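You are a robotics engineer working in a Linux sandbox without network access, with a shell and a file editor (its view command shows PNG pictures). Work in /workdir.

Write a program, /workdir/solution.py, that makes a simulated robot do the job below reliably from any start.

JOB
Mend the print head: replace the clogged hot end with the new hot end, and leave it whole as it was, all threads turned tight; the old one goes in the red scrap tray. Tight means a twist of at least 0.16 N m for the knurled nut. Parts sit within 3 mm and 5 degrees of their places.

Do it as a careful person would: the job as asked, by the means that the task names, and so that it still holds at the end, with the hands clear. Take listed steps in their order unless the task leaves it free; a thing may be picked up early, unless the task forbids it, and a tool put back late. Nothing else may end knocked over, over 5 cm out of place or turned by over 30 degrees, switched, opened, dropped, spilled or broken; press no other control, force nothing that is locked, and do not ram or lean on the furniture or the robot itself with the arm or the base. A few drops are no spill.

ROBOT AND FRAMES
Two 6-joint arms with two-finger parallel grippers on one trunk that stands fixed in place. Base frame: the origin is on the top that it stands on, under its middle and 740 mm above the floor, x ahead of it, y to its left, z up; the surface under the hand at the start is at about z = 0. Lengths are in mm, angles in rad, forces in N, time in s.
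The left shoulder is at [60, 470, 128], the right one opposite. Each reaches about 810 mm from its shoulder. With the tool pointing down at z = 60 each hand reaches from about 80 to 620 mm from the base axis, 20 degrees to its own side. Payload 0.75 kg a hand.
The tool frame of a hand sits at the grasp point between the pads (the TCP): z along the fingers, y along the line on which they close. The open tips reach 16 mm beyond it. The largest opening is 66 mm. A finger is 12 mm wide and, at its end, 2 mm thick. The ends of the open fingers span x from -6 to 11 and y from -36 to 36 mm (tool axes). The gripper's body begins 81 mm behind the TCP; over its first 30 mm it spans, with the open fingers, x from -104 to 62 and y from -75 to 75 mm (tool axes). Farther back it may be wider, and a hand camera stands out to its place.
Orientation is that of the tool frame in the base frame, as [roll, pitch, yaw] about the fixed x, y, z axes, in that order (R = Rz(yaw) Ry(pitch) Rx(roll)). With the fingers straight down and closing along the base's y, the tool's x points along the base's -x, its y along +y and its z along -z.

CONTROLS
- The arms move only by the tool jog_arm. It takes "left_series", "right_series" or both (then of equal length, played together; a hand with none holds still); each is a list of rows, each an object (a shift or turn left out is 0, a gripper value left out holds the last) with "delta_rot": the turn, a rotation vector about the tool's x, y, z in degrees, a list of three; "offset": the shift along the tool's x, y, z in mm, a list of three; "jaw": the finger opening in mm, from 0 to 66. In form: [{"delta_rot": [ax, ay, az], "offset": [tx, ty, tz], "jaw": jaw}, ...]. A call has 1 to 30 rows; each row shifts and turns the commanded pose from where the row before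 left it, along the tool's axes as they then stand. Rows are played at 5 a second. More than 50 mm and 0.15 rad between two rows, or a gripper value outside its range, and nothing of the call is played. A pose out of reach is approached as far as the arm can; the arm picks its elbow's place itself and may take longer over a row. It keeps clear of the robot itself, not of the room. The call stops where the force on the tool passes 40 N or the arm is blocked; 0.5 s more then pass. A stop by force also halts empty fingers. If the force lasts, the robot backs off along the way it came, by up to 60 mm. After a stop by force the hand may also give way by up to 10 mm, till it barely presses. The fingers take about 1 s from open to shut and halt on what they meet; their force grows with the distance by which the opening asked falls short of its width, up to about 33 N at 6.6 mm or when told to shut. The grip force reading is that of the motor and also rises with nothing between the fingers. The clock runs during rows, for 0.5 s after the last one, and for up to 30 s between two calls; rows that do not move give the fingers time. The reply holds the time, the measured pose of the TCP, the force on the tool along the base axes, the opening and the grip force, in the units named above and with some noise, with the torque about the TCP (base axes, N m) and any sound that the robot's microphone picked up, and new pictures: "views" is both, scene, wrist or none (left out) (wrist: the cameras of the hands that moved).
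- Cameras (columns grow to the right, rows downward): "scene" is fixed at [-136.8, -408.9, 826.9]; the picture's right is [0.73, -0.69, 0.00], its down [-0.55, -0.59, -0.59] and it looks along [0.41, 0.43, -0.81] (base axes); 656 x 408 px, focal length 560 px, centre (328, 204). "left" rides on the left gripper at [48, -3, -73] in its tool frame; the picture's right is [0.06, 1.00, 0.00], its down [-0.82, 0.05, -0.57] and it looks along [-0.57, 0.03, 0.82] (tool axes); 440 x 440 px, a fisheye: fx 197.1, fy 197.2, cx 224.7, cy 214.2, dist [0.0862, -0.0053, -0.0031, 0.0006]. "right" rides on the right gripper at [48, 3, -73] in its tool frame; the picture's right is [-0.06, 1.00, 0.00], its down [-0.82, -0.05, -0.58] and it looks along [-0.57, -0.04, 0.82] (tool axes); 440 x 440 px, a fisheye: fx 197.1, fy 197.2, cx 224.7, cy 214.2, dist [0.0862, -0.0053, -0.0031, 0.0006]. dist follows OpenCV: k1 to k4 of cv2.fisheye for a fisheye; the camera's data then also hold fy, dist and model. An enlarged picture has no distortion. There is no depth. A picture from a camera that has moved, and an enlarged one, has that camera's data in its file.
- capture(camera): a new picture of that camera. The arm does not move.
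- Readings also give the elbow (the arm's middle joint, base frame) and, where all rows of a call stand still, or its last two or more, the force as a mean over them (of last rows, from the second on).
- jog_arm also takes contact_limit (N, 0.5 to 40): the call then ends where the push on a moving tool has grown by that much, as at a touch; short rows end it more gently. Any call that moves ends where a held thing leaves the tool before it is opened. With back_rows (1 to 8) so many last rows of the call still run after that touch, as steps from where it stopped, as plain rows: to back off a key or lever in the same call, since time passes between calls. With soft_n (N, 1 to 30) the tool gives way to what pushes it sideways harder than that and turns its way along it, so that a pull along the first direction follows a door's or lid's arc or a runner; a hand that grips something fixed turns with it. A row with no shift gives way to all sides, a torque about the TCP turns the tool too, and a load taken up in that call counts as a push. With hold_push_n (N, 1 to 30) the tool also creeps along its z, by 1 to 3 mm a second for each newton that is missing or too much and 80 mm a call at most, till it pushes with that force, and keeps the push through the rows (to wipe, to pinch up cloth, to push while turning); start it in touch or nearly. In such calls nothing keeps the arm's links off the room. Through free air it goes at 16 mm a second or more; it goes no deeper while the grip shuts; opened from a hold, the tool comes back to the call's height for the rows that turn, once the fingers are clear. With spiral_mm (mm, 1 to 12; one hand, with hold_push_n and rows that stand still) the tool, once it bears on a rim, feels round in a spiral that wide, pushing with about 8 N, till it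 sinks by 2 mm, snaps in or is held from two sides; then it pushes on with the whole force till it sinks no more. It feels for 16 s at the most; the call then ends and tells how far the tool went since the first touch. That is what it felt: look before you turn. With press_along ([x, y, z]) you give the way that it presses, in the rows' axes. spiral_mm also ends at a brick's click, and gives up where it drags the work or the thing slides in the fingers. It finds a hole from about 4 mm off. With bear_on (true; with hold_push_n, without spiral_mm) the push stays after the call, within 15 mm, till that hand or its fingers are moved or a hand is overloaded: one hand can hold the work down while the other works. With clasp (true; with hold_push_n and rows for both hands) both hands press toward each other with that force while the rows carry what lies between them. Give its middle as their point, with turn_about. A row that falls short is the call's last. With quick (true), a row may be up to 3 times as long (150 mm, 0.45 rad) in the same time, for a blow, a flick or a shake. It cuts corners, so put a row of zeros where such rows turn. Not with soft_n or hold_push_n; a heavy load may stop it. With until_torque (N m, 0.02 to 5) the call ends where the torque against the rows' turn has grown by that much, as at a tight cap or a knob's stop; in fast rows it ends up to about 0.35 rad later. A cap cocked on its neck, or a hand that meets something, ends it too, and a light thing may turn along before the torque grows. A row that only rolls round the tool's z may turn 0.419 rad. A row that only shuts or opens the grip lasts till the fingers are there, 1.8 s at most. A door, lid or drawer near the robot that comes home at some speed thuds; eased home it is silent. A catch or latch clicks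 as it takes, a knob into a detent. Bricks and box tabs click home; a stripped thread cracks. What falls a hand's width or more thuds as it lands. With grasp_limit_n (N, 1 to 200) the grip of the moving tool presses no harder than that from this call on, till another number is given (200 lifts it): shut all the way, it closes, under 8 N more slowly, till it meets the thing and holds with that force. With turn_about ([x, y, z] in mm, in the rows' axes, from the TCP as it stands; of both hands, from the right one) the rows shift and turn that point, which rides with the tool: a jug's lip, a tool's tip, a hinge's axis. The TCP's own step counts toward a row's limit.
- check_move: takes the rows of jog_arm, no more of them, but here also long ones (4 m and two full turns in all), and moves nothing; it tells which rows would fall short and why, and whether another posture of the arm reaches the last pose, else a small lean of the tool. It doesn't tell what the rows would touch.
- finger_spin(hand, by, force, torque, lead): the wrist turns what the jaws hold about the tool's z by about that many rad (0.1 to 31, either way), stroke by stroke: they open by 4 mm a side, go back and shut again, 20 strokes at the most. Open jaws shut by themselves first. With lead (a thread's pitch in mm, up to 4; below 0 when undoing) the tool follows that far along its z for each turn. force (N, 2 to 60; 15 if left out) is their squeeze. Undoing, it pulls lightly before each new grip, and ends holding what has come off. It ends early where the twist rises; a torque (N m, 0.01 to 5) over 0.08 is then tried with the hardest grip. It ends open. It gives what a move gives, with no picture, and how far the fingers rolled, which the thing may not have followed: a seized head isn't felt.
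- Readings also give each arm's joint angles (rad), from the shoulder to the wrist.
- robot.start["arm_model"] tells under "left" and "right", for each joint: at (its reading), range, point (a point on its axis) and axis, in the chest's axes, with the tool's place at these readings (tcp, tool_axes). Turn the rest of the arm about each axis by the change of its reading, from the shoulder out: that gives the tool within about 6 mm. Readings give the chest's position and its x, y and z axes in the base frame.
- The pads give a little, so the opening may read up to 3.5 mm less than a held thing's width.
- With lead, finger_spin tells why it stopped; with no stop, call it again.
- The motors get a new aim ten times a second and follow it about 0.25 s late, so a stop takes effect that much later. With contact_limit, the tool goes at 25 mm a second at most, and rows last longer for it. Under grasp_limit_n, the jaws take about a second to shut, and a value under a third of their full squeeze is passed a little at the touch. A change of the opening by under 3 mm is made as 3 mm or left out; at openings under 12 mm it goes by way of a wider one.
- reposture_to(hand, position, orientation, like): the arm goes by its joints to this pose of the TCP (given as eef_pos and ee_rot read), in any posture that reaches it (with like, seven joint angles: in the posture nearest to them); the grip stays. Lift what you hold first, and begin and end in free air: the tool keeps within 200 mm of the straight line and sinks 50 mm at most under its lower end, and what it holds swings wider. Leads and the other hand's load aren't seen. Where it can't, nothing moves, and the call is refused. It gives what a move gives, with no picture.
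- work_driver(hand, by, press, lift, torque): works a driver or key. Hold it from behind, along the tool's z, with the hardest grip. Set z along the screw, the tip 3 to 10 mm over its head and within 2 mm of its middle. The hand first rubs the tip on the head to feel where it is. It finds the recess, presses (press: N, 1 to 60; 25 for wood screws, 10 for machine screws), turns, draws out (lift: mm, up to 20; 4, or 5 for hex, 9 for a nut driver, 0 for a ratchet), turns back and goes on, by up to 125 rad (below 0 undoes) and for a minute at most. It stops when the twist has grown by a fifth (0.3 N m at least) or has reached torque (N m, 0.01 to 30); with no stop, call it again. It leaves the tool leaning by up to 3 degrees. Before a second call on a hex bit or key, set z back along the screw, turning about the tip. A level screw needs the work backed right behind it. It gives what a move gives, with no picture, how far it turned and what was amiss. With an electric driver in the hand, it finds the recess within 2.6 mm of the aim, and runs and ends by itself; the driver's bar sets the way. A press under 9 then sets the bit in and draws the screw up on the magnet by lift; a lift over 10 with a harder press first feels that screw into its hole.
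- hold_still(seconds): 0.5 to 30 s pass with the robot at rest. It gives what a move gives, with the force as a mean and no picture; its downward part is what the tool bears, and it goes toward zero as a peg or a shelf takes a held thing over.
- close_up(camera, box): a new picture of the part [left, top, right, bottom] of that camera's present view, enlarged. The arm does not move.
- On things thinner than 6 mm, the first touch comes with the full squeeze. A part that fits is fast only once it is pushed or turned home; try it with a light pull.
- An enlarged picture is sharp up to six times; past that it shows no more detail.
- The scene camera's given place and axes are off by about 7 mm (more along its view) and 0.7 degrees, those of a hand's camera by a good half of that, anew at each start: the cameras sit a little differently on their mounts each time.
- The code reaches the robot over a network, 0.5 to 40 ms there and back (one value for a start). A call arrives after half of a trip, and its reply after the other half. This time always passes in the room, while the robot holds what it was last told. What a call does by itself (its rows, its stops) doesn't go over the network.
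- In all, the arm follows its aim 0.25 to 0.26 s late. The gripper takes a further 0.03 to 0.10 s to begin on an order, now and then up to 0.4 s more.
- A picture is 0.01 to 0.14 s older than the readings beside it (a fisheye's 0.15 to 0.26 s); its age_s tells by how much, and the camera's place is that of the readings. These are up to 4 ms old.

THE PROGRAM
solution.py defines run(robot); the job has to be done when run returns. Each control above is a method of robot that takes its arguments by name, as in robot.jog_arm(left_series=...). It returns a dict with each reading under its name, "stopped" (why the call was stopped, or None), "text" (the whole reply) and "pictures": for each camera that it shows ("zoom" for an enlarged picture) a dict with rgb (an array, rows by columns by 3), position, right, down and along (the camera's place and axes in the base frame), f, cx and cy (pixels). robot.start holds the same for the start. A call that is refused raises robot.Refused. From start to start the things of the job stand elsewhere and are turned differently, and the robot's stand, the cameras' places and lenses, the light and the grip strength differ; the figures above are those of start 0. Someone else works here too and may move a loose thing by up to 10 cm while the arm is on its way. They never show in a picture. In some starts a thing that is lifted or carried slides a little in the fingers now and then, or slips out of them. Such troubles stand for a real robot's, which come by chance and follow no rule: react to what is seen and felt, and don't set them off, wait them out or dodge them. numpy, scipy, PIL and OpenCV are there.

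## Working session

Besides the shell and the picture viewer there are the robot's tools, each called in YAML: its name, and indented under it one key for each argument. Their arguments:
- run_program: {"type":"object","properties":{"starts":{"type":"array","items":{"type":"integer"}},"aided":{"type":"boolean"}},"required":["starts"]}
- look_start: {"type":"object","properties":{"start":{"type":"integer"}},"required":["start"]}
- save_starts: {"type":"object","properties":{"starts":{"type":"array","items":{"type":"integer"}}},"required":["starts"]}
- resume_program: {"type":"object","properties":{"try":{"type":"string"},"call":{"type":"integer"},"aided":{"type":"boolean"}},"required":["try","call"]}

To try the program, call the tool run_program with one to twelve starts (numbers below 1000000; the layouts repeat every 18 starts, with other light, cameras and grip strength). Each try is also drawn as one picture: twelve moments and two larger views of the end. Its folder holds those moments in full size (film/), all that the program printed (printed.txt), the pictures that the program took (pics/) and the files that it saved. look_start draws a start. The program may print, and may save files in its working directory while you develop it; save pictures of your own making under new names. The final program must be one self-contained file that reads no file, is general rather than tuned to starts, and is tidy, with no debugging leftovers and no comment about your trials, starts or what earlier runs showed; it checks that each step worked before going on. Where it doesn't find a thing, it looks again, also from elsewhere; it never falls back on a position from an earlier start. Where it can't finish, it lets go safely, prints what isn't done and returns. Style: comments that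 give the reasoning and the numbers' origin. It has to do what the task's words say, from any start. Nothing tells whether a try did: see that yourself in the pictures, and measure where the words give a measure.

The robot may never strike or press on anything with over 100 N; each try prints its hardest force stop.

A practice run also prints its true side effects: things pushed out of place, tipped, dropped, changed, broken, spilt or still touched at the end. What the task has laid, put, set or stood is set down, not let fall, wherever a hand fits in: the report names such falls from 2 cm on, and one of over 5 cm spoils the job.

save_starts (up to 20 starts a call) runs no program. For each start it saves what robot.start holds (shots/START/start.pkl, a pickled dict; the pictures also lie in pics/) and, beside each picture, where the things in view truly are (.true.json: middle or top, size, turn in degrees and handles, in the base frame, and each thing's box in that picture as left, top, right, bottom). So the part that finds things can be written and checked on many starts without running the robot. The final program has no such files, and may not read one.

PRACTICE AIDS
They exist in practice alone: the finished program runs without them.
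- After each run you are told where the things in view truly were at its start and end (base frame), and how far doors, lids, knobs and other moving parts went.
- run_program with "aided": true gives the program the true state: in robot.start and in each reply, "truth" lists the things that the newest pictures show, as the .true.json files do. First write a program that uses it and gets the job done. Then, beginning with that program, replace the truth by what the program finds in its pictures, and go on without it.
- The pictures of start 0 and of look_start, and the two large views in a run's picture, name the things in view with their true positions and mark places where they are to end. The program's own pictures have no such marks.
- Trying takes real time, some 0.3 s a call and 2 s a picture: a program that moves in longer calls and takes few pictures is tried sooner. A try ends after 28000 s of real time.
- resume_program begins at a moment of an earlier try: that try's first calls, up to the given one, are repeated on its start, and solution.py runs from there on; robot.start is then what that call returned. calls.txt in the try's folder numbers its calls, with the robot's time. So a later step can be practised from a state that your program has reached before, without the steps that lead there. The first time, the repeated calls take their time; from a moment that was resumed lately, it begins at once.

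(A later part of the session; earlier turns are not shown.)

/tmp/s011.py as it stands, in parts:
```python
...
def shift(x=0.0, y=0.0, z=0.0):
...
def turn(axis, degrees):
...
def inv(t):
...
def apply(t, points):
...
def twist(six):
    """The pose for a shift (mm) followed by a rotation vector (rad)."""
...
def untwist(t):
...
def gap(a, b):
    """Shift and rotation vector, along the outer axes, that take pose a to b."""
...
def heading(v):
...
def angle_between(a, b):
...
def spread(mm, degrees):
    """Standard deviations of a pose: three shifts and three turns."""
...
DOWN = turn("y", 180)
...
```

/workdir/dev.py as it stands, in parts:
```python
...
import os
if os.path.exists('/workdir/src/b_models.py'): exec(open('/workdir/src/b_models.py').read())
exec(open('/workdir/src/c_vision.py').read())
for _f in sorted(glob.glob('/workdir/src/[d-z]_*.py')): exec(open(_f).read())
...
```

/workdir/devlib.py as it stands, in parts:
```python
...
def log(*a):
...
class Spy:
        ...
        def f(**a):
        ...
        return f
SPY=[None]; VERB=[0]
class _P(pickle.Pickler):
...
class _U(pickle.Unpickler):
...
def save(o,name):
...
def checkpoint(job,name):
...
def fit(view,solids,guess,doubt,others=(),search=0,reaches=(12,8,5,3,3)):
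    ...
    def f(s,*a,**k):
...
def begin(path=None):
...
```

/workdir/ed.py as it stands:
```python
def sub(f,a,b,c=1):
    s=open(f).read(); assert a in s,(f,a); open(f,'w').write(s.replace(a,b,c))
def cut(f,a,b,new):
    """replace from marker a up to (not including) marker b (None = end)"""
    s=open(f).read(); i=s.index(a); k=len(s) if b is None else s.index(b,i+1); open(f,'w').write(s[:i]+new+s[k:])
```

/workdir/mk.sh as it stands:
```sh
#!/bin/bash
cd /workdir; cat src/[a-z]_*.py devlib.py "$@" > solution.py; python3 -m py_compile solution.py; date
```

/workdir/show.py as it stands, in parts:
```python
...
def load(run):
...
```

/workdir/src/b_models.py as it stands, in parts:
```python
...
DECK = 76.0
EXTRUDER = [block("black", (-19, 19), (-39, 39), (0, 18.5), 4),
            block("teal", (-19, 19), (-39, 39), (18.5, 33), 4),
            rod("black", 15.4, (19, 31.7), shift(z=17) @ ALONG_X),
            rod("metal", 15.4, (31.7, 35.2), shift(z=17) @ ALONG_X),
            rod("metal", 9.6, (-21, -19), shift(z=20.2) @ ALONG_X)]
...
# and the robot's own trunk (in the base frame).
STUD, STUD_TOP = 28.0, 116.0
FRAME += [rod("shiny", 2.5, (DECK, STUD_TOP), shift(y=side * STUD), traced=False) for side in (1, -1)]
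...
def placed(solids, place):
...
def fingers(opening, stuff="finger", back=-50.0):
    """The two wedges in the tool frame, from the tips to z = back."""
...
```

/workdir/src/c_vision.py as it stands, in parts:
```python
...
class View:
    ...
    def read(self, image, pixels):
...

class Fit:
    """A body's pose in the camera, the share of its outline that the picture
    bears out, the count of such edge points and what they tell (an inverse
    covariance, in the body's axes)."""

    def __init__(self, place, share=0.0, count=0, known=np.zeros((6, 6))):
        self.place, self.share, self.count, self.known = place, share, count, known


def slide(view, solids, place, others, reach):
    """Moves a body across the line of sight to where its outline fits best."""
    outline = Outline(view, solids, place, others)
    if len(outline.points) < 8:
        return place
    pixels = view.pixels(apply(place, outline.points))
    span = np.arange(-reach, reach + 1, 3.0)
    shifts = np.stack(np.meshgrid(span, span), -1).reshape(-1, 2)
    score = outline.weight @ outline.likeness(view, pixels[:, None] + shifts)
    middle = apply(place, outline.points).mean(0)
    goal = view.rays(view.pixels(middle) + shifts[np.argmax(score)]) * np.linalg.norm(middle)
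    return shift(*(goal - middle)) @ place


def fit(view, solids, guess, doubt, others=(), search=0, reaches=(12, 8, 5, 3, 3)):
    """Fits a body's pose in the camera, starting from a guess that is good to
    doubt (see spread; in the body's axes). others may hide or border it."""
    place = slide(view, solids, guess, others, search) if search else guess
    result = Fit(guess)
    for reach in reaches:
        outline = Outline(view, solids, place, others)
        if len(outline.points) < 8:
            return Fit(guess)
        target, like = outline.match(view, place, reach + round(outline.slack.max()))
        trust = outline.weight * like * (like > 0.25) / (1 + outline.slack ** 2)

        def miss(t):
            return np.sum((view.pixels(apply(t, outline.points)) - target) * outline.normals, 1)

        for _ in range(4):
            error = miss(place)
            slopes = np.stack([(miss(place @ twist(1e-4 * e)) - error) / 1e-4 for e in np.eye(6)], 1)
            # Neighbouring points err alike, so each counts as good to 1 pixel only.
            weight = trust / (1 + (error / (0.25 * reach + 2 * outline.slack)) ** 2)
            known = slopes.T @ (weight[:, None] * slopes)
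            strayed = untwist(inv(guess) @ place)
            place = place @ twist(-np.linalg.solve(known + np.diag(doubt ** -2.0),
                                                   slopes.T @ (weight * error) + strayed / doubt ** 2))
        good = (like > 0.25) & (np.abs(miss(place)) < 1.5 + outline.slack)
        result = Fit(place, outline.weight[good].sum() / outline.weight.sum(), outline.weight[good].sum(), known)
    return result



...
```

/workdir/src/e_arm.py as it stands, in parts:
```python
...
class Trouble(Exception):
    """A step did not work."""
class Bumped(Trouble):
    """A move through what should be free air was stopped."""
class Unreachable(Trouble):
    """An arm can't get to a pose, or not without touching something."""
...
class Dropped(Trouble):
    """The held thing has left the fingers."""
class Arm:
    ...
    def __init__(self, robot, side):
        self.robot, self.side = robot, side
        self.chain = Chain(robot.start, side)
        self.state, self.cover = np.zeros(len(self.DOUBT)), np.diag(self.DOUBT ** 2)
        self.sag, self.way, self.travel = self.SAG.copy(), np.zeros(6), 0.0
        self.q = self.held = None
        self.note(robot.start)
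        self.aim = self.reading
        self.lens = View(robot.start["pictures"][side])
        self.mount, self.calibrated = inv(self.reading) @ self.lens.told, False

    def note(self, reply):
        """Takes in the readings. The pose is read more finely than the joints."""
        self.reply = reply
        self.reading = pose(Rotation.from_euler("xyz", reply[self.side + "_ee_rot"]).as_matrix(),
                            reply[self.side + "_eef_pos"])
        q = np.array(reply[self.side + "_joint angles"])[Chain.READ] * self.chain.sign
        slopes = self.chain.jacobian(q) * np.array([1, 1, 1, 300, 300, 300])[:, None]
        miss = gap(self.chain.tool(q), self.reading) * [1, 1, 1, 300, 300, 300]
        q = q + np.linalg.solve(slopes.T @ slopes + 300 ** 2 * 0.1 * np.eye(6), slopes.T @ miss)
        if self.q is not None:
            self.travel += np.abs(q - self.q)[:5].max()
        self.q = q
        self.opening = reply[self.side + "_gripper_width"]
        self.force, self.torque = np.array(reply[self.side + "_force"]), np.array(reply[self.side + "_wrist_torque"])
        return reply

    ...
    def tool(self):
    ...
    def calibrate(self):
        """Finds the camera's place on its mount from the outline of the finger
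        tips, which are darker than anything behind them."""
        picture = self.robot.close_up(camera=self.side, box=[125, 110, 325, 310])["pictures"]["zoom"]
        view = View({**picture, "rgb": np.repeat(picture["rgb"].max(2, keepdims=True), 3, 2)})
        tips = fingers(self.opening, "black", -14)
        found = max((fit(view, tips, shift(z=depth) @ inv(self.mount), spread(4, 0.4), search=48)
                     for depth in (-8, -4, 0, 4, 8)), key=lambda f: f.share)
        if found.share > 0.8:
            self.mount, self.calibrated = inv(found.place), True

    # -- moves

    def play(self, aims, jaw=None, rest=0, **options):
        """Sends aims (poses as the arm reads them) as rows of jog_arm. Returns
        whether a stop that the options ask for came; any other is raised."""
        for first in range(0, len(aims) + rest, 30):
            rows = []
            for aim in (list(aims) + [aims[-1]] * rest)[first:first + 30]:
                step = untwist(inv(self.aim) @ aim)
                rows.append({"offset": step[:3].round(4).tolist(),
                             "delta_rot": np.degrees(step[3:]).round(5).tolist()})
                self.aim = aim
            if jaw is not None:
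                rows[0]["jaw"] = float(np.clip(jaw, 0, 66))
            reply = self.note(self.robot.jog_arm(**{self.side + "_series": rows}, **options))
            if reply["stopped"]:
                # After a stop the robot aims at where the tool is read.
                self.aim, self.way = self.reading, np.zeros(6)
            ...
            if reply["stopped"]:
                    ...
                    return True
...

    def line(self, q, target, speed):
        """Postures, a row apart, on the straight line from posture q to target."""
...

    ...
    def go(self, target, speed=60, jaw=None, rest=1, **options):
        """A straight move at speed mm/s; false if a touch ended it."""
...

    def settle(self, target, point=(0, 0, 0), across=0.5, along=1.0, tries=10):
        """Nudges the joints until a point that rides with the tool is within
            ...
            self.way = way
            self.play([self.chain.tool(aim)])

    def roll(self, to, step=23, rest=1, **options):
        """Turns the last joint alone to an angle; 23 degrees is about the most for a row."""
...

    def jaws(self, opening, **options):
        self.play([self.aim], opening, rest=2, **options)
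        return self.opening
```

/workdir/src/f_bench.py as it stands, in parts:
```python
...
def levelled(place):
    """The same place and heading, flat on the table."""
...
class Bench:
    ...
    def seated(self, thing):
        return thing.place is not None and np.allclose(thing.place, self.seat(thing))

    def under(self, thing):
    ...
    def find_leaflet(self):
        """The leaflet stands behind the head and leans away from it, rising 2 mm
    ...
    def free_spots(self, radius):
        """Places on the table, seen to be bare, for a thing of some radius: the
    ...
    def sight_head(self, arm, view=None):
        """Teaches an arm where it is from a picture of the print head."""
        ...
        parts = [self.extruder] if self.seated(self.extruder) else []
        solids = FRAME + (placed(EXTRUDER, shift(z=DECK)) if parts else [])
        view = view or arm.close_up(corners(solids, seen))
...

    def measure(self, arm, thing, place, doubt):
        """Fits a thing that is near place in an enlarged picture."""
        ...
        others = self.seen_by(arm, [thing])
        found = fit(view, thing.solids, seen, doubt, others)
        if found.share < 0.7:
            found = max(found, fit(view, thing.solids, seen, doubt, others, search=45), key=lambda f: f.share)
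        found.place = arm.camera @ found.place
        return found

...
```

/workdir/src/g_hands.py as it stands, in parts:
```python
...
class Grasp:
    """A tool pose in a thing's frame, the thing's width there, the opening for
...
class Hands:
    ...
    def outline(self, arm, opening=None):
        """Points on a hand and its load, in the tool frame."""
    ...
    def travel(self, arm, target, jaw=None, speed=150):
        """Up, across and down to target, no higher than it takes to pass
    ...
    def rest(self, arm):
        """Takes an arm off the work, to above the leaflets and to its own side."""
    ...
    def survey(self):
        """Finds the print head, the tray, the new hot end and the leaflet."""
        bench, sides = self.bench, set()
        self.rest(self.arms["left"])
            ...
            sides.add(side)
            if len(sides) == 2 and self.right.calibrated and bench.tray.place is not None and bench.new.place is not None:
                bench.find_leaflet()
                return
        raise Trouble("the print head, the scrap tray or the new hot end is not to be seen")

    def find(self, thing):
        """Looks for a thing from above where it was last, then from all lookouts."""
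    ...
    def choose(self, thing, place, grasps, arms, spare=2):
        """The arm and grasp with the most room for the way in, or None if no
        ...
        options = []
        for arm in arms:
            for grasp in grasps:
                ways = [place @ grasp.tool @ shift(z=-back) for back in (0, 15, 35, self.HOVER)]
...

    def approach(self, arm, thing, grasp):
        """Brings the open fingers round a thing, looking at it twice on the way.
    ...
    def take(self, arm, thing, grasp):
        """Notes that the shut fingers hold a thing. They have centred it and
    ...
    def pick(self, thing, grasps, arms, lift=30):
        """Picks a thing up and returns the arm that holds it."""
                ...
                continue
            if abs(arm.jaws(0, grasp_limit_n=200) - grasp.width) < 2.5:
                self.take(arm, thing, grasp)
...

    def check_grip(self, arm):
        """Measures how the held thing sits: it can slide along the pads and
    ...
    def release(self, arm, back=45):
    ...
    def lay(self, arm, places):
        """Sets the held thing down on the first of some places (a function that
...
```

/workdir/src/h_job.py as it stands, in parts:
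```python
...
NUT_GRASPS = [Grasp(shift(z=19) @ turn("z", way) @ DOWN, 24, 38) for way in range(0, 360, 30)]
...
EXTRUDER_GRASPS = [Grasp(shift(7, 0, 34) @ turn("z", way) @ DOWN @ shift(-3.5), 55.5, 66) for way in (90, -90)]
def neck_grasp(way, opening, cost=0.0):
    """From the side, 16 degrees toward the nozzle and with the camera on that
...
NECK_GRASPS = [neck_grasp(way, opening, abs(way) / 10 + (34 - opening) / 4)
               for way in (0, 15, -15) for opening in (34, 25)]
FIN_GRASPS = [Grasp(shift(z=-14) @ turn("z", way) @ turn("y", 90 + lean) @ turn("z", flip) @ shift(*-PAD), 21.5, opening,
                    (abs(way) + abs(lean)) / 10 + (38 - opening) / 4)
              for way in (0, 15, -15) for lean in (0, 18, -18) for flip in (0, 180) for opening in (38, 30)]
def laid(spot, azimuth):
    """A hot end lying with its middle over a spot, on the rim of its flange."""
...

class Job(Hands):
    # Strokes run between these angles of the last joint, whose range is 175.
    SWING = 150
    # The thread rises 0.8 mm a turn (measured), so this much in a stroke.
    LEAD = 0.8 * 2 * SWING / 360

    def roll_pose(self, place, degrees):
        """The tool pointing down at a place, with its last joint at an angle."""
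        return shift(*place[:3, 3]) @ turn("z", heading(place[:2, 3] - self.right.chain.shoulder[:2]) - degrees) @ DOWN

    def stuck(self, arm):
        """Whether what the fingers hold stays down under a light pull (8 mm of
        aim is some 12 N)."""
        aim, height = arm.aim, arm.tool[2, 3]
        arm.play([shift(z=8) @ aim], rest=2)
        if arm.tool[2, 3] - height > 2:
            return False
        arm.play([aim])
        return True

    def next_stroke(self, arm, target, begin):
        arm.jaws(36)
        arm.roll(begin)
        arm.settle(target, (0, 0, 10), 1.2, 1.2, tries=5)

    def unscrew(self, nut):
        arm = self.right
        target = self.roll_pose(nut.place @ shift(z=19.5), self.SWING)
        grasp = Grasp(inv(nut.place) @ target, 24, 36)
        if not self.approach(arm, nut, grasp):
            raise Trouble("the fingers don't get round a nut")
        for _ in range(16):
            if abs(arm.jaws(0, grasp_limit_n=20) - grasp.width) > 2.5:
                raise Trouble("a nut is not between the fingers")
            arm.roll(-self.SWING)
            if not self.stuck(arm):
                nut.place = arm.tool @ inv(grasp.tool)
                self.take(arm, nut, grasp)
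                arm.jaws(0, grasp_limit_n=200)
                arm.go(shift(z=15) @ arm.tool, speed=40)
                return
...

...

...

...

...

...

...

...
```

```bash
cd /workdir
python3 - <<'E'
exec(open('/workdir/ed.py').read())
# --- vision: a fit's merit
cut('src/c_vision.py','class Fit:','def slide','''class Fit:
    """A body's pose in the camera, the share of its outline that the picture
    bears out, the count of such edge points, their mean likeness over the whole
    outline, and what they tell (an inverse covariance, in the body's axes)."""

    def __init__(self, place, share=0.0, count=0, merit=0.0, known=np.zeros((6, 6))):
        self.place, self.share, self.count, self.merit, self.known = place, share, count, merit, known


''')
sub('src/c_vision.py','''        result = Fit(place, outline.weight[good].sum() / outline.weight.sum(), outline.weight[good].sum(), known)
    return result

''','''        count, whole = outline.weight[good].sum(), outline.weight.sum()
        result = Fit(place, count / whole, count, outline.weight[good] @ like[good] / whole, known)
    return result
''')
# --- arm
sub('src/e_arm.py','''        self.state, self.cover = np.zeros(len(self.DOUBT)), np.diag(self.DOUBT ** 2)
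        self.sag''','''        self.unlearn()
        self.sag''')
sub('src/e_arm.py','''    def note(self, reply):''','''    def unlearn(self):
        self.state, self.cover = np.zeros(len(self.DOUBT)), np.diag(self.DOUBT ** 2)

    def note(self, reply):''')
sub('src/e_arm.py','''            self.mount, self.calibrated = inv(found.place), True
''','''            self.mount, self.calibrated = inv(found.place), True
            self.unlearn()
''')
cut('src/e_arm.py','''        for first in range(0, len(aims) + rest, 30):''','    def line(','''        aims = list(aims) + [aims[-1]] * rest
        for first in range(0, len(aims), 30):
            way = [self.aim] + aims[first:first + 30]
            steps = [untwist(inv(a) @ b) for a, b in zip(way, way[1:])]
            rows = [{"offset": s[:3].round(4).tolist(), "delta_rot": np.degrees(s[3:]).round(5).tolist()} for s in steps]
            if jaw is not None:
                rows[0]["jaw"] = float(np.clip(jaw, 0, 66))
            try:
                stopped = self.note(self.robot.jog_arm(**{self.side + "_series": rows}, **options))["stopped"]
            except self.robot.Refused as refusal:
                raise Unreachable(str(refusal))
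            self.aim = way[-1]
            if stopped:
                # After a stop the robot aims at where the tool is read or, after
                # a touch, at the nearest place on the line of the rows.
                line = [a @ twist(part * s) for a, s in zip(way, steps) for part in np.linspace(0, 1, 21)]
                nearest = min(line, key=lambda aim: np.linalg.norm(aim[:3, 3] - self.reading[:3, 3]))
                self.aim, self.way = nearest if "row's line" in stopped else self.reading, np.zeros(6)
            self.feel_load()
            if stopped:
                if "as was asked" in stopped or "amount asked" in stopped:
                    return True
                raise Bumped(stopped)
        return False

    def feel_load(self):
        """Fingers that have shut 4 mm beyond a thing's width have lost it."""
        thing = self.held
        if thing and self.opening < thing.width - 4:
            thing.last_place, self.held = self.tool @ thing.grip, None
            raise Dropped("the %s slipped out of the fingers" % thing.name)

''')
sub('src/e_arm.py','''            self.play([self.chain.tool(aim)])
''','''            # A joint goes on creeping for about a second.
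            self.play([self.chain.tool(aim)], rest=3)
''')
sub('src/e_arm.py','along=1.0, tries=10','along=1.0, tries=7')
sub('src/e_arm.py','''    def jaws(self, opening, **options):
        self.play([self.aim], opening, rest=2, **options)''','''    def jaws(self, opening):
        self.play([self.aim], opening, rest=2)''')
# --- bench
sub('src/f_bench.py','''        return thing.place is not None and np.allclose(thing.place, self.seat(thing))
''','''        """Whether a part is within 2 mm and 3 degrees of its seat; a nut may
        be anywhere on its thread. Only the extruder has a front."""
        if thing.place is None:
            return False
        off = inv(self.seat(thing)) @ thing.place
        return (np.hypot(*off[:2, 3]) < 2 and -2 < off[2, 3] < (THREAD + 2 if thing in self.nuts else 2)
                and angle_between(off[:3, 2], Z) < 3 and (thing is not self.extruder or abs(heading(off[:3, 0])) < 3))
''')
sub('src/f_bench.py','(placed(EXTRUDER, shift(z=DECK)) if parts else [])','(placed(EXTRUDER, inv(self.head) @ self.extruder.place) if parts else [])')
sub('src/f_bench.py','''        found = fit(view, thing.solids, seen, doubt, others)
        if found.share < 0.7:
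            found = max(found, fit(view, thing.solids, seen, doubt, others, search=45), key=lambda f: f.share)
''','''        found = max((fit(view, thing.solids, seen, doubt, others, search) for search in (0, 48)), key=lambda f: f.merit)
''')
sub('src/b_models.py','STUD, STUD_TOP = 28.0, 116.0','STUD, STUD_TOP, THREAD, PITCH = 28.0, 116.0, 5.0, 0.8')
# --- hands
sub('src/g_hands.py','arm.jaws(0, grasp_limit_n=200)','arm.jaws(0)')
sub('src/g_hands.py','''            if len(sides) == 2 and self.right.calibrated and bench.tray.place is not None and bench.new.place is not None:
                bench.find_leaflet()
                return
        raise Trouble("the print head, the scrap tray or the new hot end is not to be seen")
''','''            found = self.right.calibrated and bench.tray.place is not None and bench.new.place is not None
            if found and len(sides) == 2 and self.arms["left"].calibrated:
                break
        if not found:
            raise Trouble("the print head, the scrap tray or the new hot end is not to be seen")
        bench.find_leaflet()
''')
sub('src/g_hands.py','bench, sides = self.bench, set()','bench, sides, found = self.bench, set(), False')
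sub('src/g_hands.py','''        for arm in arms:
            for grasp in grasps:''','''        for arm in (arm for arm in arms if arm.calibrated):
            for grasp in grasps:''')
cut('src/h_job.py','class Job(Hands):',None,'''class Job(Hands):
    # Strokes run between these angles of the last joint, whose range is 175.
    SWING = 150
    LEAD = PITCH * 2 * SWING / 360
    # Where to try a part that didn't go in: as measured anew, then to all sides.
    TRIES = [shift(x, y) for x, y in ((0, 0), (0, 0), (1.2, 0), (-1.2, 0), (0, 1.2), (0, -1.2))]
    TIGHT = 0.16

    def holder(self, thing):
        return next((arm for arm in self.arms.values() if arm.held is thing), None)

    def locate(self, thing):
        if thing.place is None and not self.holder(thing):
            self.find(thing)

    def inspect(self, thing):
        """Measures a part that should be in its seat, from above."""
        bench, arm = self.bench, self.right
        for way in (0, 40, -40):
            self.travel(arm, self.roll_pose(bench.head @ shift(z=190), way), jaw=66)
            if bench.sight_head(arm):
                found = bench.measure(arm, thing, thing.place, spread((0.7, 0.7, 3), 1))
                if found.share > 0.6:
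                    thing.place = thing.last_place = found.place
                    if bench.seated(thing):
                        return
        raise Trouble("the %s doesn't sit in its place" % thing.name)

    # -- turning a nut

    def roll_pose(self, place, degrees):
        """The tool pointing down at a place, with its last joint at an angle."""
        return shift(*place[:3, 3]) @ turn("z", heading(place[:2, 3] - self.right.chain.shoulder[:2]) - degrees) @ DOWN

    def nut_grasp(self, nut, degrees):
        return Grasp(inv(nut.place) @ self.roll_pose(nut.place @ shift(z=19.5), degrees), 24, 35)

    def grip_nut(self, nut, degrees):
        """Lets go of a nut on its stud, rolls the hand to an angle and grips anew."""
        arm, grasp = self.right, self.nut_grasp(nut, degrees)
        if np.linalg.norm(gap(arm.tool, nut.place @ grasp.tool)[:3]) < 10:
            arm.jaws(grasp.opening)
            arm.roll(degrees)
            arm.settle(nut.place @ grasp.tool, (0, 0, 10), 1.0, 1.5, tries=4)
        elif not self.approach(arm, nut, grasp):
            raise Trouble("the fingers don't get round a nut")
        if abs(arm.jaws(0) - grasp.width) > 2.5:
            raise Trouble("a nut is not between the fingers")
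        return grasp

    def stuck(self, arm):
        """Whether what the fingers hold stays down under a light pull: 9 mm of
        aim is some 10 N, half of what makes them slip."""
        aim, height = arm.aim, arm.tool[2, 3]
        arm.play([shift(z=9) @ aim], rest=3)
        log('   rise %.1f' % (arm.tool[2, 3] - height))
        if arm.tool[2, 3] - height > 2.5:
            return False
        arm.play([aim])
        return True

    def twist_now(self):
        """The reading of the right hand's twist, in the sense of tightening."""
        return -self.right.torque @ self.right.tool[:3, 2]

    def unscrew(self, nut):
        """Strokes until the nut comes up; twice as many as its thread should take at most."""
        arm, top = self.right, self.bench.seat(nut)[2, 3] + THREAD
        for _ in range(16):
            grasp = self.grip_nut(nut, self.SWING)
            arm.roll(-self.SWING)
            if not self.stuck(arm):
                nut.place = arm.tool @ inv(grasp.tool)
                self.take(arm, nut, grasp)
                arm.go(shift(z=15) @ arm.tool, speed=40)
                return
            nut.place = shift(z=min(self.LEAD, top - nut.place[2, 3])) @ nut.place
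        raise Trouble("a nut doesn't come off")

    def start_nut(self, nut):
        """Presses a nut on its stud, gives it a stroke and tries it with a pull."""
        arm = self.holder(nut) or self.pick(nut, NUT_GRASPS, [self.right])
        for miss in self.TRIES:
            seat = self.bench.seat(nut)
            seat = levelled(self.roll_pose(seat, -self.SWING) @ nut.grip) @ shift(z=seat[2, 3])
            seat[:2, 3] = (self.bench.seat(nut) @ miss)[:2, 3]
            self.line_up(arm, seat, 24, THREAD + 4, (0, 0, 0))
            arm.go(self.hold_over(arm, seat, THREAD - 3.5), speed=25)
            cocked = arm.roll(self.SWING, until_torque=0.12)
            if cocked:
                arm.roll(-self.SWING - 15)
            elif self.stuck(arm):
                nut.place, arm.held = self.bench.seat(nut) @ shift(z=THREAD - self.LEAD), None
                return
        raise Trouble("a nut doesn't take its thread")

    def run_down(self, nut):
        """Strokes until the nut bears. Returns the twist that is read while it
        runs free, which is the friction of the wrist."""
        arm, bottom, free = self.right, self.bench.seat(nut)[2, 3], []
        for _ in range(16):
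            self.grip_nut(nut, -self.SWING)
            arm.roll(-self.SWING + 2, rest=0)
            bears = arm.roll(self.SWING, until_torque=0.12)
            done = (np.degrees(arm.q[5]) + self.SWING) / 360 * PITCH
            nut.place = shift(z=-min(done, nut.place[2, 3] - bottom)) @ nut.place
            log('   stroke', bears, 'left %.2f twist %.3f' % (nut.place[2, 3] - bottom, self.twist_now()))
            if bears and nut.place[2, 3] < bottom + 1.5:
                return
        raise Trouble("a nut doesn't come down on the extruder")

    def tighten(self, nut):
        """Pulls of 30 degrees with the hardest grip. The fingers slip at about
        0.25 N m, like a clutch, and a longer slip would walk them off the nut.
        The twist is what the wrist reads beyond its own friction."""
        arm, twists = self.right, []

        def pull():
            readings = []
            for angle in range(-10, 16, 5):
                arm.roll(angle, rest=2)
                readings.append(self.twist_now())
            log('   pull', np.array(readings), arm.opening)
            return np.array(readings)

        arm.jaws(35)
        arm.roll(-15)
        friction = np.median(pull())
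        for _ in range(5):
            self.grip_nut(nut, -15)
            twists.append(np.median(pull()[-3:]) - friction)
            if len(twists) > 1 and min(twists[-2:]) > 1.2 * self.TIGHT:
                break
        arm.jaws(35)
        arm.go(shift(z=30) @ arm.tool)
        if max(twists) < self.TIGHT:
            raise Trouble("a nut took only %.2f N m" % max(twists))
        print("nut tightened to %.2f N m" % max(twists))

    # -- putting a part into its seat

    def hold_over(self, arm, place, height):
        """The tool pose that holds the part at a height over a place."""
        return place @ shift(z=height) @ inv(arm.held.grip)

    def line_up(self, arm, seat, high, low, point):
        """Measures head and grip with the part well over its seat, then brings
        it down and sets the point of it that enters first within 0.4 mm."""
        self.travel(arm, self.hold_over(arm, seat, high), speed=120)
        if not (self.bench.sight_head(arm) and self.check_grip(arm)):
            raise Trouble("the %s is not to be made out over its seat" % arm.held.name)
        point = apply(arm.held.grip, point)
        arm.settle(self.hold_over(arm, seat, high), point, 1.0, 2.5, tries=3)
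        arm.go(self.hold_over(arm, seat, low + 1), rest=3, contact_limit=18)
        self.bench.sight_head(arm)
        arm.settle(self.hold_over(arm, seat, low), point, 0.4, 1.5)

    def sink(self, arm, seat, heights):
        """Lets the part down by stages. One that stays behind is moved round in
        a small circle under the arm's light push; false if that doesn't help."""
        for height in heights:
            def behind():
                return (arm.tool @ arm.held.grip)[2, 3] - seat[2, 3] > max(height + 3.5, 2)

            arm.go(self.hold_over(arm, seat, height), speed=30, rest=2)
            if behind():
                circle = [shift(3 * np.cos(a), 3 * np.sin(a)) @ arm.aim for a in np.linspace(0, 2 * np.pi, 13)]
                arm.play(circle + [arm.aim], rest=3)
                if behind():
                    return False
        return True

    def insert(self, arm, seat, high, low, point, heights):
        for miss in self.TRIES:
            self.line_up(arm, seat @ miss, high, low, point)
            if self.sink(arm, seat @ miss, heights):
                thing = arm.held
                self.release(arm, self.HOVER)
                thing.place = self.bench.seat(thing)
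                return
        raise Trouble("the %s doesn't go into its seat" % arm.held.name)

    # -- the steps; each can be taken up again from wherever it broke off

    def park(self, arm):
        """Sets the held part down on a free spot, turned as it is or by quarter turns."""
        thing = arm.held
        if thing in (self.bench.old, self.bench.new):
            now = heading((arm.tool @ thing.grip)[:3, 2])
            self.lay(arm, lambda: (laid(spot, now + way) for spot in self.bench.free_spots(38) for way in (0, 90, -90, 180)))
        else:
            now, radius = heading((arm.tool @ thing.grip)[:3, 0]), np.hypot(*thing.points[:, :2].T).max()
            self.lay(arm, lambda: (spot @ turn("z", now + way) for spot in self.bench.free_spots(radius)
                                   for way in (0, 90, -90, 180)))

    def take_off_nut(self, nut):
        self.locate(nut)
        if self.bench.seated(nut):
            self.unscrew(nut)
        if self.holder(nut):
            self.park(self.right)

    def take_off_extruder(self):
        extruder = self.bench.extruder
        self.locate(extruder)
        if self.bench.seated(extruder):
            self.pick(extruder, EXTRUDER_GRASPS, [self.right], lift=STUD_TOP - DECK + 12)
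        if self.holder(extruder):
            self.park(self.right)

    def in_tray(self):
        bench = self.bench
        if bench.old.place is None:
            return False
        inside = apply(inv(bench.tray.place) @ bench.old.place, bench.old.points)
        return bool(np.all(np.abs(inside[:, :2]) < (66, 51)) and inside[:, 2].min() < 12)

    def scrap_old(self):
        bench, old = self.bench, self.bench.old
        self.locate(bench.tray)
        self.locate(old)
        if bench.seated(old):
            self.pick(old, [neck_grasp(90, 30)], [self.right], lift=70)
            old.grip = old.grip @ turn("z", 90)
        elif not self.holder(old) and not self.in_tray():
            self.pick(old, FIN_GRASPS, self.arms.values())
        if self.holder(old):
            self.lay(self.holder(old), lambda: (laid(bench.tray.place @ shift(z=4), way) for way in (0, 180, 30, -30, 150, -150)))
        if not self.in_tray():
            raise Trouble("the clogged hot end is not in the tray")

    def fetch(self):
        """Takes the new hot end by its fins, which needs less room, and lays it
        down again where a hand gets at its neck."""
        new, arms = self.bench.new, self.arms.values()
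        arm = self.holder(new) or self.pick(new, FIN_GRASPS, arms)
        now = heading((arm.tool @ new.grip)[:3, 2])

        def places():
            ways = (laid(spot, now + way) for spot in self.bench.free_spots(38)[::3]
                    for way in (0, 45, -45, 90, -90, 135, -135, 180))
            return (place for place in ways if self.choose(new, place, NECK_GRASPS[:1], arms, 12))

        self.lay(arm, places)

    def fit_hot_end(self):
        bench, new = self.bench, self.bench.new
        self.locate(new)
        if not bench.seated(new):
            if self.holder(new) or not self.choose(new, new.place, NECK_GRASPS, self.arms.values()):
                self.fetch()
            arm = self.pick(new, NECK_GRASPS, self.arms.values())
            new.grip = new.grip @ turn("z", heading(inv(new.grip)[:3, 2]))
            # The hand comes from its own side, with that stud between its fingers.
            seat = bench.seat(new) @ turn("z", 90 if arm is self.right else -90)
            self.travel(arm, self.hold_over(arm, seat @ shift(-80), 42), speed=120)
            bench.sight_head(arm)
            self.check_grip(arm)
            # The nozzle meets the deck at a height of 59, the fins at 30.
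            self.insert(arm, seat, 75, 33, (0, 0, -30), (24, 12, -3))
        self.inspect(new)

    def fit_extruder(self):
        extruder = self.bench.extruder
        self.locate(extruder)
        if not self.bench.seated(extruder):
            arm = self.holder(extruder) or self.pick(extruder, EXTRUDER_GRASPS, [self.right])
            # It meets the studs at a height of 40, the hot end's neck at 17.
            self.insert(arm, self.bench.seat(extruder), 56, 43, (0, 0, 0), (33, 21, 10, -3))
        self.inspect(extruder)

    def fit_nut(self, nut):
        self.locate(nut)
        if not self.bench.seated(nut):
            self.start_nut(nut)
        self.run_down(nut)
        self.tighten(nut)

    def check_all(self):
        bench = self.bench
        for thing in [bench.extruder] + bench.nuts:
            self.inspect(thing)

    def steps(self):
        first, second = self.bench.nuts
        return [("find the parts", self.survey),
                ("take off the first nut", lambda: self.take_off_nut(first)),
                ("take off the second nut", lambda: self.take_off_nut(second)),
                ("take off the extruder", self.take_off_extruder),
                ("put the clogged hot end in the tray", self.scrap_old),
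                ("fit the new hot end", self.fit_hot_end),
                ("put the extruder back", self.fit_extruder),
                ("screw on the first nut", lambda: self.fit_nut(first)),
                ("screw on the second nut", lambda: self.fit_nut(second)),
                ("check the print head", self.check_all)]

    def back_off(self):
        """Frees the working hand after trouble: a load is lifted, empty fingers
        open and draw back the way they came."""
        arm = self.working
        try:
            if arm and arm.held:
                arm.go(shift(z=25) @ arm.tool, speed=40, contact_limit=18)
            elif arm:
                arm.jaws(max(arm.opening, min(arm.opening + 12, 66)))
                arm.go(arm.tool @ shift(z=-40), contact_limit=18)
        except Trouble as trouble:
            print("while backing off:", trouble)

    def attempt(self, step):
        for _ in range(4):
            try:
                step()
                return True
            except Trouble as trouble:
                print("trying again:", trouble)
                self.back_off()
        return False

    def leave(self):
        """Sets down what a hand still holds and takes both off the work."""
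        for arm in self.arms.values():
            self.attempt(lambda: arm.held and self.park(arm))
        self.attempt(lambda: self.working and self.rest(self.working))

    def work(self, first=0):
        steps = self.steps()
        for number, (_, step) in list(enumerate(steps))[first:]:
            if not self.attempt(step):
                print("not done: " + "; ".join(name for name, _ in steps[number:]))
                break
            checkpoint(self, 's%d' % (number + 1))
        else:
            print("the print head is mended")
        self.leave()
''')
sub('devlib.py',"SPY=[None];","""_print=print
def print(*a,**k):
    if 'file' in k: return _print(*a,**k)
    _print(*a); log('PRINT',SPY[0].n,*a)
SPY=[None];""")
E
cat > exp.py <<'E'
def run2(robot):
    j=begin('020_start6/ck_refit'); VERB[0]=1
    j.work(6)
E
./mk.sh exp.py; grep -n "== refit" runs/020_start6/log.txt
```

```text
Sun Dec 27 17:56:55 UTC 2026
31:== refit call 312 t 483
```

resume_program:
  try: "020_start6"
  call: 312
  aided: true

```text
start 6: the program ran to its end; ended at 866 s after 244 calls; force stops 0; side effects: none; picture: runs/025_start6/film.png
truly, at the start (base frame, mm): new hot end middle [142.0, -53.0, 12.0], turned -134.0 degrees; extruder middle [248.0, -90.0, 94.0], turned -90.0 degrees; knurled nut middle [241.0, -62.0, 116.0], turned -90.0 degrees; knurled nut middle [241.0, -118.0, 116.0], turned -90.0 degrees; scrap top [256.0, -265.0, 4.0], turned -87.0 degrees; sun gear middle [365.0, 365.0, 24.0], turned -72.0 degrees; gearbox base middle [299.0, 490.0, 32.0], turned -90.0 degrees; thumb nut middle [430.0, 362.0, 8.0], turned -90.0 degrees; gearbox leaflet middle [625.0, 490.0, 133.0], turned -90.0 degrees; brass bush middle [304.0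, 361.0, 11.0], turned -76.0 degrees; thumb nut middle [366.0, 300.0, 8.0], turned -90.0 degrees; large bearing middle [438.0, 300.0, 4.0], turned -83.0 degrees; red scrap tray middle [256.0, -265.0, 16.0], turned -87.0 degrees; brass bush middle [303.0, 300.0, 11.0], turned -109.0 degrees; large bearing middle [235.0, 365.0, 4.0], turned -97.0 degrees; top bridge middle [435.0, 680.0, 4.0], turned -70.0 degrees
truly, at the end (base frame, mm): extruder middle [248.0, -90.0, 94.0], turned -90.0 degrees; knurled nut middle [241.0, -62.0, 116.0], turned 76.0 degrees; knurled nut middle [241.0, -118.0, 116.0], turned 113.0 degrees; clogged hot end middle [250.0, -265.0, 16.0], turned -159.0 degrees; scrap top [257.0, -265.0, 4.0], turned -87.0 degrees; sun gear middle [365.0, 365.0, 24.0], turned -72.0 degrees; brass bush middle [304.0, 361.0, 11.0], turned -76.0 degrees; thumb nut middle [430.0, 362.0, 8.0], turned -90.0 degrees; gearbox base middle [299.0, 490.0, 32.0], turned -90.0 degrees; thumb nut middle [366.0, 300.0, 8.0], turned -90.0 degrees; brass bush middle [303.0, 300.0, 11.0], turned -109.0 degrees; large bearing middle [235.0, 365.0, 4.0], turned -97.0 degrees; large bearing middle [438.0, 300.0, 4.0], turned -83.0 degrees; brass bush middle [237.0, 300.0, 11.0], turned -109.0 degrees; gearbox leaflet middle [625.0, 490.0, 133.0], turned -90.0 degrees; red scrap tray middle [257.0, -265.0, 16.0], turned -87.0 degrees
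nut tightened to 0.21 N m
nut tightened to 0.27 N m
the print head is mended
```

```bash
cd /workdir; cat runs/025_start6/log.txt | grep -v "touch-go True" | cut -c1-200
```

```text
  314 sight True 0.94 n466 [ 0.7 -1.   0.2  0.3  0.1  0.3]
  315 measure extruder 0.97 n149 [-0.5 -0.1  0.2 -0.3  0.6 -0.1]
== s7 call 315 t 489
  317 measure knurled nut 0.82 n90 [-2.9  2.3 -6.1 -0.6  1.5 -0. ]
  319 measure knurled nut 0.86 n144 [ 2.5  0.4  5.5  0.7  0.3 -0. ]
  321 settle True 2 [-0.3 -0.2 -2. ]
  323 settle True 1 [-0.5  0.4 -0.2]
  327 sight True 0.87 n309 [-0.4  0.6  0.1 -0.  -0.   0.1]
  328 grip 1.00 n110 [ 0.2  0.1 -0.5  0.   1.6 -0.2]
  329 settle True 1 [-0.8  0.  -0.6]
  331 sight True 0.83 n294 [ 0.   0.  -0.1  0.   0.   0. ]
  338 settle False 7 [-1.4 -1.5 -1.6]
   rise 0.1
  348 settle True 4 [-0.4 -0.2  0.4]
   stroke False left 3.67 twist 0.161
  355 settle True 2 [0.2 0.9 0.5]
   stroke False left 3.01 twist 0.090
  361 settle True 1 [-0.2  0.6 -0.4]
   stroke False left 2.34 twist 0.150
  369 settle True 3 [0.7 0.1 0.6]
   stroke False left 1.68 twist 0.110
  375 settle True 1 [ 0.9 -0.1  0.5]
   stroke False left 1.01 twist 0.112
  382 settle True 2 [-0.2 -0.6  0.5]
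   stroke False left 0.35 twist 0.091
  391 settle False 4 [-1.   0.4  0.3]
   STOP 394 stopped in row 6 (right hand): the torque grew by the amount asked; the commanded pose is now the measured one
   stroke True left 0.10 twist -0.371
   pull [0.09 0.09 0.08 0.09 0.06 0.1 ] 34.6
  408 settle False 4 [ 0.7 -0.7 -0.1]
   pull [0.25 0.36 0.34 0.29 0.23 0.33] 23.4
  418 settle True 1 [0.2 0.2 0.4]
   pull [0.26 0.27 0.31 0.3  0.26 0.3 ] 23.4
PRINT 427 nut tightened to 0.21 N m
== s8 call 427 t 665
  431 measure knurled nut 0.90 n102 [-2.3  1.8 -2.9  0.2  0.8  0. ]
  433 measure knurled nut 0.96 n155 [ 0.6  0.2  1.6 -0.4 -0.1  0. ]
  436 settle True 3 [-0.7 -0.6 -0.5]
  440 settle True 3 [ 0.1 -0.4 -0.1]
  444 sight True 0.86 n241 [-0.   0.2 -0.2 -0.1 -0.  -0. ]
  445 grip 0.98 n113 [-0.   0.1  0.2 -0.   1.6 -0. ]
  446 settle True 1 [ 0.5  0.4 -0.9]
  448 sight True 0.88 n259 [-0.1  0.   0.2  0.1 -0.  -0. ]
  455 settle False 7 [0.6 1.8 2.4]
   rise 0.1
  465 settle False 4 [0.9 0.5 1. ]
   stroke False left 3.67 twist 0.120
  472 settle True 2 [0.2 0.6 1.3]
   stroke False left 3.01 twist 0.150
  480 settle True 3 [0.8 0.2 0.2]
   stroke False left 2.34 twist 0.101
  489 settle False 4 [0.5 1.3 0.6]
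   stroke False left 1.68 twist 0.081
  496 settle True 2 [-0.  -0.1 -0.1]
   stroke False left 1.02 twist 0.139
  503 settle True 2 [-0.1  0.9 -0.4]
   stroke False left 0.36 twist 0.102
  512 settle False 4 [ 0.9 -0.6 -0.8]
   STOP 515 stopped in row 5 (right hand): the torque grew by the amount asked; the commanded pose is now the measured one
   stroke True left 0.14 twist -0.240
   pull [0.09 0.08 0.05 0.1  0.08 0.05] 34.7
  527 settle True 2 [-0.1 -0.6 -0.4]
   pull [0.21 0.24 0.25 0.35 0.32 0.37] 23.7
  537 settle True 1 [-0.3 -0.4 -0.2]
   pull [0.23 0.34 0.38 0.34 0.27 0.33] 23.5
PRINT 546 nut tightened to 0.27 N m
== s9 call 546 t 856
  548 sight True 0.94 n425 [ 0.2 -0.9  0.1 -0.   0.   0. ]
  549 measure extruder 0.92 n123 [-0.2  0.1  0.2 -0.   0.1  0. ]
  551 sight True 0.93 n422 [ 0.1  0.2  0.  -0.  -0.  -0.1]
  552 measure knurled nut 0.98 n115 [ 0.1 -0.3 -0.5 -0.1 -0.1 -0.5]
  554 sight True 0.93 n421 [-0.  -0.1  0.  -0.  -0.  -0. ]
  555 measure knurled nut 1.00 n124 [ 0.1 -0.5  0.2  0.2 -0.3  0.1]
== s10 call 555 t 862
PRINT 555 the print head is mended
```

```bash
cd /workdir
cat > exp.py <<'E'
def run2(robot):
    j=begin('020_start6/ck_over'); arm=j.right
    arm.go(shift(z=35)@arm.tool,rest=5)
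    rng=np.random.default_rng(0); a0=arm.chain.nearest(arm.aim,arm.q); a=a0.copy(); D=[]
    for k in range(90):
        a=a0+0.6*(a-a0)+rng.normal(size=6)*np.array([4,7,7,3,3,0])*1e-3
        q0=arm.q.copy(); arm.play([arm.chain.tool(a)],rest=3); q1=arm.q.copy()
        q2=q1
        if k%3==0: arm.note(robot.hold_still(seconds=1.5)); q2=arm.q.copy()
        D.append((a,q0,q1,q2))
    np.save('D.npy',np.array(D))
E
./mk.sh exp.py
```

```text
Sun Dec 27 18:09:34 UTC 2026
```

resume_program:
  try: "020_start6"
  call: 338
  aided: true

```text
start 6: the program ran to its end; ended at 701 s after 121 calls; force stops 0; side effects: hd nut is still touched; picture: runs/026_start6/film.png
truly, at the start (base frame, mm): new hot end middle [142.0, -53.0, 12.0], turned -134.0 degrees; extruder middle [248.0, -90.0, 94.0], turned -90.0 degrees; knurled nut middle [241.0, -62.0, 116.0], turned -90.0 degrees; knurled nut middle [241.0, -118.0, 116.0], turned -90.0 degrees; scrap top [256.0, -265.0, 4.0], turned -87.0 degrees; sun gear middle [365.0, 365.0, 24.0], turned -72.0 degrees; gearbox base middle [299.0, 490.0, 32.0], turned -90.0 degrees; thumb nut middle [430.0, 362.0, 8.0], turned -90.0 degrees; gearbox leaflet middle [625.0, 490.0, 133.0], turned -90.0 degrees; brass bush middle [304.0, 361.0, 11.0], turned -76.0 degrees; thumb nut middle [366.0, 300.0, 8.0], turned -90.0 degrees; large bearing middle [438.0, 300.0, 4.0], turned -83.0 degrees; red scrap tray middle [256.0, -265.0, 16.0], turned -87.0 degrees; brass bush middle [303.0, 300.0, 11.0], turned -109.0 degrees; large bearing middle [235.0, 365.0, 4.0], turned -97.0 degrees; top bridge middle [435.0, 680.0, 4.0], turned -70.0 degrees
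truly, at the end (base frame, mm): extruder middle [248.0, -90.0, 94.0], turned -90.0 degrees; knurled nut middle [129.0, -198.0, 8.0], turned 142.0 degrees; knurled nut middle [242.0, -114.0, 167.0], turned 157.0 degrees; clogged hot end middle [250.0, -265.0, 16.0], turned -159.0 degrees; scrap top [257.0, -265.0, 4.0], turned -87.0 degrees; red scrap tray middle [257.0, -265.0, 16.0], turned -87.0 degrees; sun gear middle [365.0, 365.0, 24.0], turned -72.0 degrees; brass bush middle [304.0, 361.0, 11.0], turned -76.0 degrees; planet gear middle [234.0, 171.0, 11.0], turned -72.0 degrees; thumb nut middle [430.0, 362.0, 8.0], turned -90.0 degrees; spacer middle [303.0, 168.0, 6.0], turned -99.0 degrees; gearbox base middle [299.0, 490.0, 32.0], turned -90.0 degrees; thumb nut middle [366.0, 300.0, 8.0], turned -90.0 degrees; brass bush middle [303.0, 300.0, 11.0], turned -109.0 degrees; large bearing middle [235.0, 365.0, 4.0], turned -97.0 degrees; spacer middle [372.0, 167.0, 6.0], turned -101.0 degrees
```

```bash
cd /workdir; cat plot.py | head -30; cat > t15.py <<'E'
import numpy as np,cv2
D=np.load('runs/026_start6/D.npy')*1e3
ims=[]
for k in range(5):
    im=np.full((340,340,3),255,np.uint8); a,q0,q1,q2=D[:,:,k].T
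    cv2.line(im,(170,0),(170,340),(200,200,200)); cv2.line(im,(0,170),(340,170),(200,200,200)); cv2.line(im,(0,340),(340,0),(200,200,200))
    off=np.median(a-q1); s=7 if k in(1,2) else 14
    for t in range(-20,21,5): cv2.line(im,(170+t*s,167),(170+t*s,173),0); cv2.line(im,(167,170+t*s),(173,170+t*s),0)
    for x,y,y2 in zip(a-q0-off,q1-q0,q2-q0):
        p=(int(170+x*s),int(170-y*s)); cv2.circle(im,p,2,(255,0,0),-1); cv2.line(im,p,(p[0],int(170-y2*s)),(0,0,255))
    cv2.putText(im,'j%d off %.1f'%(k+1,off),(5,15),0,.5,0); ims.append(im)
cv2.imwrite('v/a.png',np.hstack(ims))
E
python3 t15.py
```

```text
import cv2,numpy as np
def plot(series,W=430,H=220,title=''):
    im=np.full((H,W,3),255,np.uint8); allv=np.concatenate([np.asarray(s,float) for s in series]); lo,hi=allv.min(),allv.max()+1e-9
    cols=[(0,0,255),(255,0,0),(0,160,0),(0,0,0),(200,0,200),(0,160,200)]
    y0=int(H-10-(0-lo)/(hi-lo)*(H-30)); cv2.line(im,(0,y0),(W,y0),(200,200,200))
    for s,c in zip(series,cols):
        p=np.c_[np.linspace(5,W-5,len(s)),H-10-(np.asarray(s,float)-lo)/(hi-lo)*(H-30)].astype(np.int32); cv2.polylines(im,[p],False,c,1,cv2.LINE_AA)
    cv2.putText(im,'%s [%.1f,%.1f]'%(title,lo,hi),(3,12),0,.42,(0,0,0)); return im
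```

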